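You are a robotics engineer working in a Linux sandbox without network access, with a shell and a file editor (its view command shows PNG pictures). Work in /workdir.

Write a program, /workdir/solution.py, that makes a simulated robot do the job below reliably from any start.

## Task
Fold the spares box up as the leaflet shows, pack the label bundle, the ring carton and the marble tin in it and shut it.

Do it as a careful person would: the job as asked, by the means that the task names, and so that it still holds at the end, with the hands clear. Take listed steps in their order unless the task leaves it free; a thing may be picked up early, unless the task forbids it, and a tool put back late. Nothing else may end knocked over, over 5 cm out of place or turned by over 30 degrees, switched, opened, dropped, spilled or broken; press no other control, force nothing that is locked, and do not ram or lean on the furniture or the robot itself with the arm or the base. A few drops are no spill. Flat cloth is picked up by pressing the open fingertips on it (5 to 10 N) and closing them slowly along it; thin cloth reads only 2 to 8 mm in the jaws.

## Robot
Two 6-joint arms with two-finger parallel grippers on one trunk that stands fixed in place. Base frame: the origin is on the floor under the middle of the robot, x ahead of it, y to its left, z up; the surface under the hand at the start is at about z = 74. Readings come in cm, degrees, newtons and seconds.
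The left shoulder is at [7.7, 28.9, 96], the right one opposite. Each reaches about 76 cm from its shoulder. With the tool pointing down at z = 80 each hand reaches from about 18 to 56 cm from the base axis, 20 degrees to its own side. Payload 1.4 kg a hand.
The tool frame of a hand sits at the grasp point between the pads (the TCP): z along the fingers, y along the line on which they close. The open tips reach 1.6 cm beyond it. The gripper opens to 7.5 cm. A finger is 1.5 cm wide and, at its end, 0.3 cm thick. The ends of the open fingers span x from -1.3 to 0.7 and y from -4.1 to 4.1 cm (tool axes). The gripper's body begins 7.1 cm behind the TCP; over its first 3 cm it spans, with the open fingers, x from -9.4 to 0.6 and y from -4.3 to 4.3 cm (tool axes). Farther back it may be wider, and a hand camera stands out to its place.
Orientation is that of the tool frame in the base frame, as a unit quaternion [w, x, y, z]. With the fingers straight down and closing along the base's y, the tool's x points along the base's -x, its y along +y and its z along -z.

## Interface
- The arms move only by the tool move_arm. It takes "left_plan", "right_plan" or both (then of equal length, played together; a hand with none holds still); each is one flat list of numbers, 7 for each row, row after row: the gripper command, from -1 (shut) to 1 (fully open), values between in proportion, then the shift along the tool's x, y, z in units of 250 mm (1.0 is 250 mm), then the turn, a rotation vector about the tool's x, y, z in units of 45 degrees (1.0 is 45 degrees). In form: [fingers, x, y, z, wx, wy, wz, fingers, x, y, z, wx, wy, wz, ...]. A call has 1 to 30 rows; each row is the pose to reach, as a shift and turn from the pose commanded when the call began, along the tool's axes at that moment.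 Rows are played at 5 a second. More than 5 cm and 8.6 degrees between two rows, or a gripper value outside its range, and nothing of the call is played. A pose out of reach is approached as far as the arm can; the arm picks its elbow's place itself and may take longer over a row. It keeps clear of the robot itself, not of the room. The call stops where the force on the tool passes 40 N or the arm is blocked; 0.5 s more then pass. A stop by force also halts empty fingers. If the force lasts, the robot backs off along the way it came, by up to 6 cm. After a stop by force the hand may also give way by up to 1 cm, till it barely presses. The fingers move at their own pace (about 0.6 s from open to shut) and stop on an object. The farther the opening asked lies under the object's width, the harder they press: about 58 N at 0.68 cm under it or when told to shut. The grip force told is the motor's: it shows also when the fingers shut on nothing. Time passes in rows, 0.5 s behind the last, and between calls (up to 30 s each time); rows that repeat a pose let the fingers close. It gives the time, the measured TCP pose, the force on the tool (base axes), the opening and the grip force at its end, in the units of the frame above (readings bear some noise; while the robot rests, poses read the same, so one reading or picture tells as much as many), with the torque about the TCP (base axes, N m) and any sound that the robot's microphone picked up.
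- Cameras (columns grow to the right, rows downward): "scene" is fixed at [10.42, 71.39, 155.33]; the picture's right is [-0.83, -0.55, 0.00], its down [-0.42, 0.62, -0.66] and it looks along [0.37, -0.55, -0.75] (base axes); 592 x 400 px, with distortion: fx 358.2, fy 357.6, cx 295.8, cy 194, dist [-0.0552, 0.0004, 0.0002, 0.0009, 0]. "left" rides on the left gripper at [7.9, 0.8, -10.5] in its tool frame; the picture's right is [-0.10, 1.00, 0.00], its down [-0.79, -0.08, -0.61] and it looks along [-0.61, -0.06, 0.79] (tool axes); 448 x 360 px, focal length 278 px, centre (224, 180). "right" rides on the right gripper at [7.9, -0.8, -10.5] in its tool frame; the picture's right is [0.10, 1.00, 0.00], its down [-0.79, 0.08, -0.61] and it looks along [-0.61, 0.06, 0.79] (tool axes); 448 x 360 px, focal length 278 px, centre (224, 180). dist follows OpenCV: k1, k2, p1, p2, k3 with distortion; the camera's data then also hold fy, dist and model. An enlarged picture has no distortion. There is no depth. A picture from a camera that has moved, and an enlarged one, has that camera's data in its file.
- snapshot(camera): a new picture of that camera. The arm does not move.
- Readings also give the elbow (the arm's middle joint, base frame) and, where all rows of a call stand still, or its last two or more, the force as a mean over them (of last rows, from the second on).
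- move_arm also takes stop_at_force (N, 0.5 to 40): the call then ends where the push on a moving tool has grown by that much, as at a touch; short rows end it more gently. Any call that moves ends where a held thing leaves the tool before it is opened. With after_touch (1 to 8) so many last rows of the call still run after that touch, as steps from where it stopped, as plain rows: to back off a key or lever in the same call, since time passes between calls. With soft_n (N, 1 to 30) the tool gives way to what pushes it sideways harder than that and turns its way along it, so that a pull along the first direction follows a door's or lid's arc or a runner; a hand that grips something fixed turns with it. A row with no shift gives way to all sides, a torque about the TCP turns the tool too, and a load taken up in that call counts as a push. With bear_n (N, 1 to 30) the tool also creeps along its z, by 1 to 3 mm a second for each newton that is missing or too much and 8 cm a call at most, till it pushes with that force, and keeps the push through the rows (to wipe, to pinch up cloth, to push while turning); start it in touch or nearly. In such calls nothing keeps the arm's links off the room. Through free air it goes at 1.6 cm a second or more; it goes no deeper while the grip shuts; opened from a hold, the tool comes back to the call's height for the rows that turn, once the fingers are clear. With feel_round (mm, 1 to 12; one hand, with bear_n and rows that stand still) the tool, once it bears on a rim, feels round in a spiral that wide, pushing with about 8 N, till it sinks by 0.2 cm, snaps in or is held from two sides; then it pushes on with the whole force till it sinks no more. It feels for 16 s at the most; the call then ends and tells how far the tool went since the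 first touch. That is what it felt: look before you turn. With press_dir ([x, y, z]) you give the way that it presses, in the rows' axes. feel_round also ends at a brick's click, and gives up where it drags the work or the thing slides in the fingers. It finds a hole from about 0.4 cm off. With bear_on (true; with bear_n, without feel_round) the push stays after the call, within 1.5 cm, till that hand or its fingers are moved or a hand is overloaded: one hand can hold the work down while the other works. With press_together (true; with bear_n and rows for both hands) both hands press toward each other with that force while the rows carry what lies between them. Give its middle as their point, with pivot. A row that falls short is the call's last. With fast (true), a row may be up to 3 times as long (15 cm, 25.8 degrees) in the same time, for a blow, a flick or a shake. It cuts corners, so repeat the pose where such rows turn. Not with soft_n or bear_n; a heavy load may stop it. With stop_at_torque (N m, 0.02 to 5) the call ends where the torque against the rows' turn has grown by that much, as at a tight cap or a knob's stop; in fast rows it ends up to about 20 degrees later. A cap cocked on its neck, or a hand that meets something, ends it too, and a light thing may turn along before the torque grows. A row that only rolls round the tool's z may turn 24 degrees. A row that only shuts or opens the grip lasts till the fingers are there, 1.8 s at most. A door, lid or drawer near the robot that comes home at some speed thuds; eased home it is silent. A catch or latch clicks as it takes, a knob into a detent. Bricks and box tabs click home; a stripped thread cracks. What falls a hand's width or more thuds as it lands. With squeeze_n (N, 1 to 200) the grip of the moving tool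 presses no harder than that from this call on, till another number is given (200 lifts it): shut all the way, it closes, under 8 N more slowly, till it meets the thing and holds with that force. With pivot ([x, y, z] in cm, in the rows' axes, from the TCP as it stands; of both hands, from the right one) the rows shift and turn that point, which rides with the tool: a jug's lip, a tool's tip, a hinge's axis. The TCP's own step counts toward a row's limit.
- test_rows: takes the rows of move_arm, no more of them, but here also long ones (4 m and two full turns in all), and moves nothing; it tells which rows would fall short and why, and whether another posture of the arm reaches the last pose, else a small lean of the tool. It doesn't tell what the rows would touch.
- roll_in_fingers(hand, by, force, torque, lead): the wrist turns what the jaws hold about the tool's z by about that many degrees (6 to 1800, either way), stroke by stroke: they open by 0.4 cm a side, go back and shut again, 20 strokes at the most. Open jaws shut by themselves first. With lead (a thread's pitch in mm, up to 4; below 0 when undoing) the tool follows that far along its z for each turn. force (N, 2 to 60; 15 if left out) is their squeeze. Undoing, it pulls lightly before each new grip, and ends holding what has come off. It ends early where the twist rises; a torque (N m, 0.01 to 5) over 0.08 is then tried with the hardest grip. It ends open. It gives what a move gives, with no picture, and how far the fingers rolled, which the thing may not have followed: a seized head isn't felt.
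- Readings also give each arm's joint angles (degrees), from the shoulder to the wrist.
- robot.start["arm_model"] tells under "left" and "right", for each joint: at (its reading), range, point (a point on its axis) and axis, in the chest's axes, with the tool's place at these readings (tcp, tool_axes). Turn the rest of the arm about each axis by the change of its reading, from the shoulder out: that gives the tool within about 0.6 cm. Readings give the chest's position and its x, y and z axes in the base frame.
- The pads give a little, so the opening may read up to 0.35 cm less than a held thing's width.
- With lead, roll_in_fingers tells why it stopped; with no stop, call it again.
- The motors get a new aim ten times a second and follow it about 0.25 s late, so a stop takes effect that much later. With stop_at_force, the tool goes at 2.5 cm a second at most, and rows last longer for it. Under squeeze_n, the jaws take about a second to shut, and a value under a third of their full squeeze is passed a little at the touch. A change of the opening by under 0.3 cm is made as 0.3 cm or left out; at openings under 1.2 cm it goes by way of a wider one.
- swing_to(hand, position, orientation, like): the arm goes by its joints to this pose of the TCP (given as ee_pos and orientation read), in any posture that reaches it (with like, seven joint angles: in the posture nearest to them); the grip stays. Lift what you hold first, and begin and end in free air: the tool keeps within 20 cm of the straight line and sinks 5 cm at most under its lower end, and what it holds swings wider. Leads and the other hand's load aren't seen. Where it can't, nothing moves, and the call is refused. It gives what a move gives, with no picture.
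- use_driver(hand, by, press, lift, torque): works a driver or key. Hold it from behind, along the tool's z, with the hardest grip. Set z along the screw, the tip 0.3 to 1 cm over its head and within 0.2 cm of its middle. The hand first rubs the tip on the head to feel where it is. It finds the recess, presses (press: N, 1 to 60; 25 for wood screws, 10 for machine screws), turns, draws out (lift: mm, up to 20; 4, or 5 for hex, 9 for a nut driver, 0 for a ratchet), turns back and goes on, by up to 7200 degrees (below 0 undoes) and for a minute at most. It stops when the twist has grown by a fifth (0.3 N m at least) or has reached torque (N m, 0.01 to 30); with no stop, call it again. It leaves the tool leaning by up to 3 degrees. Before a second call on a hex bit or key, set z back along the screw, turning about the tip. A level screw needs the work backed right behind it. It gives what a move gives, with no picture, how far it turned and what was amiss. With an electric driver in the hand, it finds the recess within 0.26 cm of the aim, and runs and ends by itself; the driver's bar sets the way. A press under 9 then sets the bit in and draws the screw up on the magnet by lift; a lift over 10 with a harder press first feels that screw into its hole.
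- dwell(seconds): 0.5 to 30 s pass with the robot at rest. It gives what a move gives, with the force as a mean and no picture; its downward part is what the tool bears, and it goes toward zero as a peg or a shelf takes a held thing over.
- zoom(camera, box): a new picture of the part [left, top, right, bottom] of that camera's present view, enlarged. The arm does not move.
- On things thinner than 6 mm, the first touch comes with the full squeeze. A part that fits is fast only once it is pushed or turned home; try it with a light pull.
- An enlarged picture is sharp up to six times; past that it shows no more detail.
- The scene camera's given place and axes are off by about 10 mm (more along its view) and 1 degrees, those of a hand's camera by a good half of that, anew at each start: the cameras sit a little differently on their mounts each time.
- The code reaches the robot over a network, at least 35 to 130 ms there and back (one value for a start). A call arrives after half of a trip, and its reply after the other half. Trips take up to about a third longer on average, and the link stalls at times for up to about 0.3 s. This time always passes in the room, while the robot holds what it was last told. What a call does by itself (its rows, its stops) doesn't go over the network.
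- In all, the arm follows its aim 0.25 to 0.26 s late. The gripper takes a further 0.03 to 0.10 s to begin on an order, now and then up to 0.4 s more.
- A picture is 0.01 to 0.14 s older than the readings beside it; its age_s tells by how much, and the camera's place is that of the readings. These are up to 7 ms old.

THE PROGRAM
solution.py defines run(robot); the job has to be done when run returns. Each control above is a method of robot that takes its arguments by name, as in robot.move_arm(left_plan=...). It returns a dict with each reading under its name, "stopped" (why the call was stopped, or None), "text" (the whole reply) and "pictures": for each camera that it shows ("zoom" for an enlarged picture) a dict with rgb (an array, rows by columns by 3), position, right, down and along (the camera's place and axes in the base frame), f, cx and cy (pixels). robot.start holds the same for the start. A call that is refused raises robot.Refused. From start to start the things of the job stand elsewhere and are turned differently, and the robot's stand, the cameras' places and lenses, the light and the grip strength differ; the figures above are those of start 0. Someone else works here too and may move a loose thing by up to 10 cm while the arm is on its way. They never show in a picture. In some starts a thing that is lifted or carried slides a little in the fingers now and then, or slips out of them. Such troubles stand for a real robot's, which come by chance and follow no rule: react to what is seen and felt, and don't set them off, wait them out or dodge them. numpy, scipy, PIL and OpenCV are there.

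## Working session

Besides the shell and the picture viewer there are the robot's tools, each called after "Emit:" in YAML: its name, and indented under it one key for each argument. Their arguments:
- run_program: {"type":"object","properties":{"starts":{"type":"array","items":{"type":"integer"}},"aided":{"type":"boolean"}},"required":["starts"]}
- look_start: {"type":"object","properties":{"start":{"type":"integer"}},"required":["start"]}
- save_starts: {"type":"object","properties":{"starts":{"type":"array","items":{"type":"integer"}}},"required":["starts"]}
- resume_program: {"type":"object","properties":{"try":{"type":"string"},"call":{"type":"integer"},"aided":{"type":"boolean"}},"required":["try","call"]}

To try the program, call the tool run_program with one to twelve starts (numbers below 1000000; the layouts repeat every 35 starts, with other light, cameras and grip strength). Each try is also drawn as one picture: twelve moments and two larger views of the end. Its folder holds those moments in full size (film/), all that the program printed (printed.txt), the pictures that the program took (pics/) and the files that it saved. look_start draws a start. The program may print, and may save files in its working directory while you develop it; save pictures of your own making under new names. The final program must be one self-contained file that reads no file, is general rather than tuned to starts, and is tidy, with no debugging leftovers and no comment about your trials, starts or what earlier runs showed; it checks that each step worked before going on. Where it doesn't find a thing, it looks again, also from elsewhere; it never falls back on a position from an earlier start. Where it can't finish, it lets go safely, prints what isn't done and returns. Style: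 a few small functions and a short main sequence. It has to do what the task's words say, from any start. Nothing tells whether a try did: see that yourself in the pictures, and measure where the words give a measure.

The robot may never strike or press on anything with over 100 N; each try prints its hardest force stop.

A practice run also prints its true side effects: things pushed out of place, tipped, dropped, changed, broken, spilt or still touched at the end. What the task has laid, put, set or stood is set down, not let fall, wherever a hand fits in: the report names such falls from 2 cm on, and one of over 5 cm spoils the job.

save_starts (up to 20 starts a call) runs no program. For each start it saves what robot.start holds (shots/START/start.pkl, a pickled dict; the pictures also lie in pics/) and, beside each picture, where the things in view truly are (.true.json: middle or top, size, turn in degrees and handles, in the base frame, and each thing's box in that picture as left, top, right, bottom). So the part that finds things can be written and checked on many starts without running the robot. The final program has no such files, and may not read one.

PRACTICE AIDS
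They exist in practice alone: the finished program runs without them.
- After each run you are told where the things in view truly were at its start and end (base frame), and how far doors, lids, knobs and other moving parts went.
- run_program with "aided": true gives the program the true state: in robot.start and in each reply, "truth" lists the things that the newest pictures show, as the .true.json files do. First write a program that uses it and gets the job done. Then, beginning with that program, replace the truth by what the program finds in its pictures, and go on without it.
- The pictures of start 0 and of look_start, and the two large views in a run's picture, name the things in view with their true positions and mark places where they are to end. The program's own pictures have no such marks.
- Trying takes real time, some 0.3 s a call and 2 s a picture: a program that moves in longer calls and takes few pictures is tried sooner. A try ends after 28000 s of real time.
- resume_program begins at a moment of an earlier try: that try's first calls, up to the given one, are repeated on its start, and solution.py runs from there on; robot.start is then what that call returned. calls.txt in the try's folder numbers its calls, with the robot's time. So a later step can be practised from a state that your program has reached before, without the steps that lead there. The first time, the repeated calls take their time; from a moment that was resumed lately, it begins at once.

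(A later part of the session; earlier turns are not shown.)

View /workdir/my/a.png

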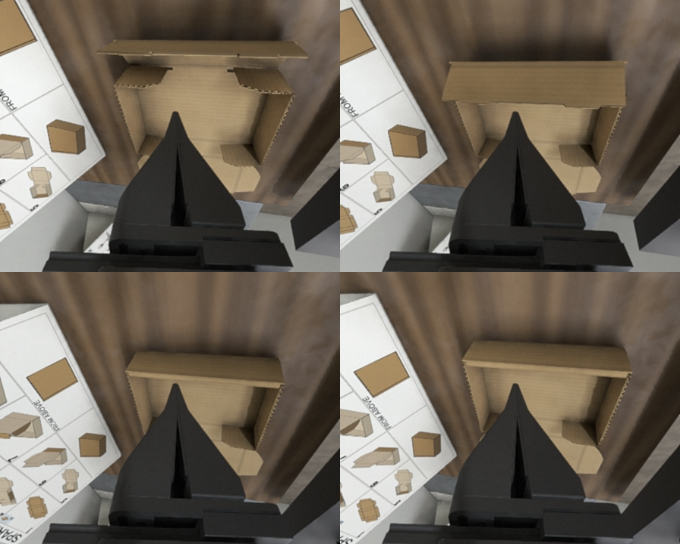

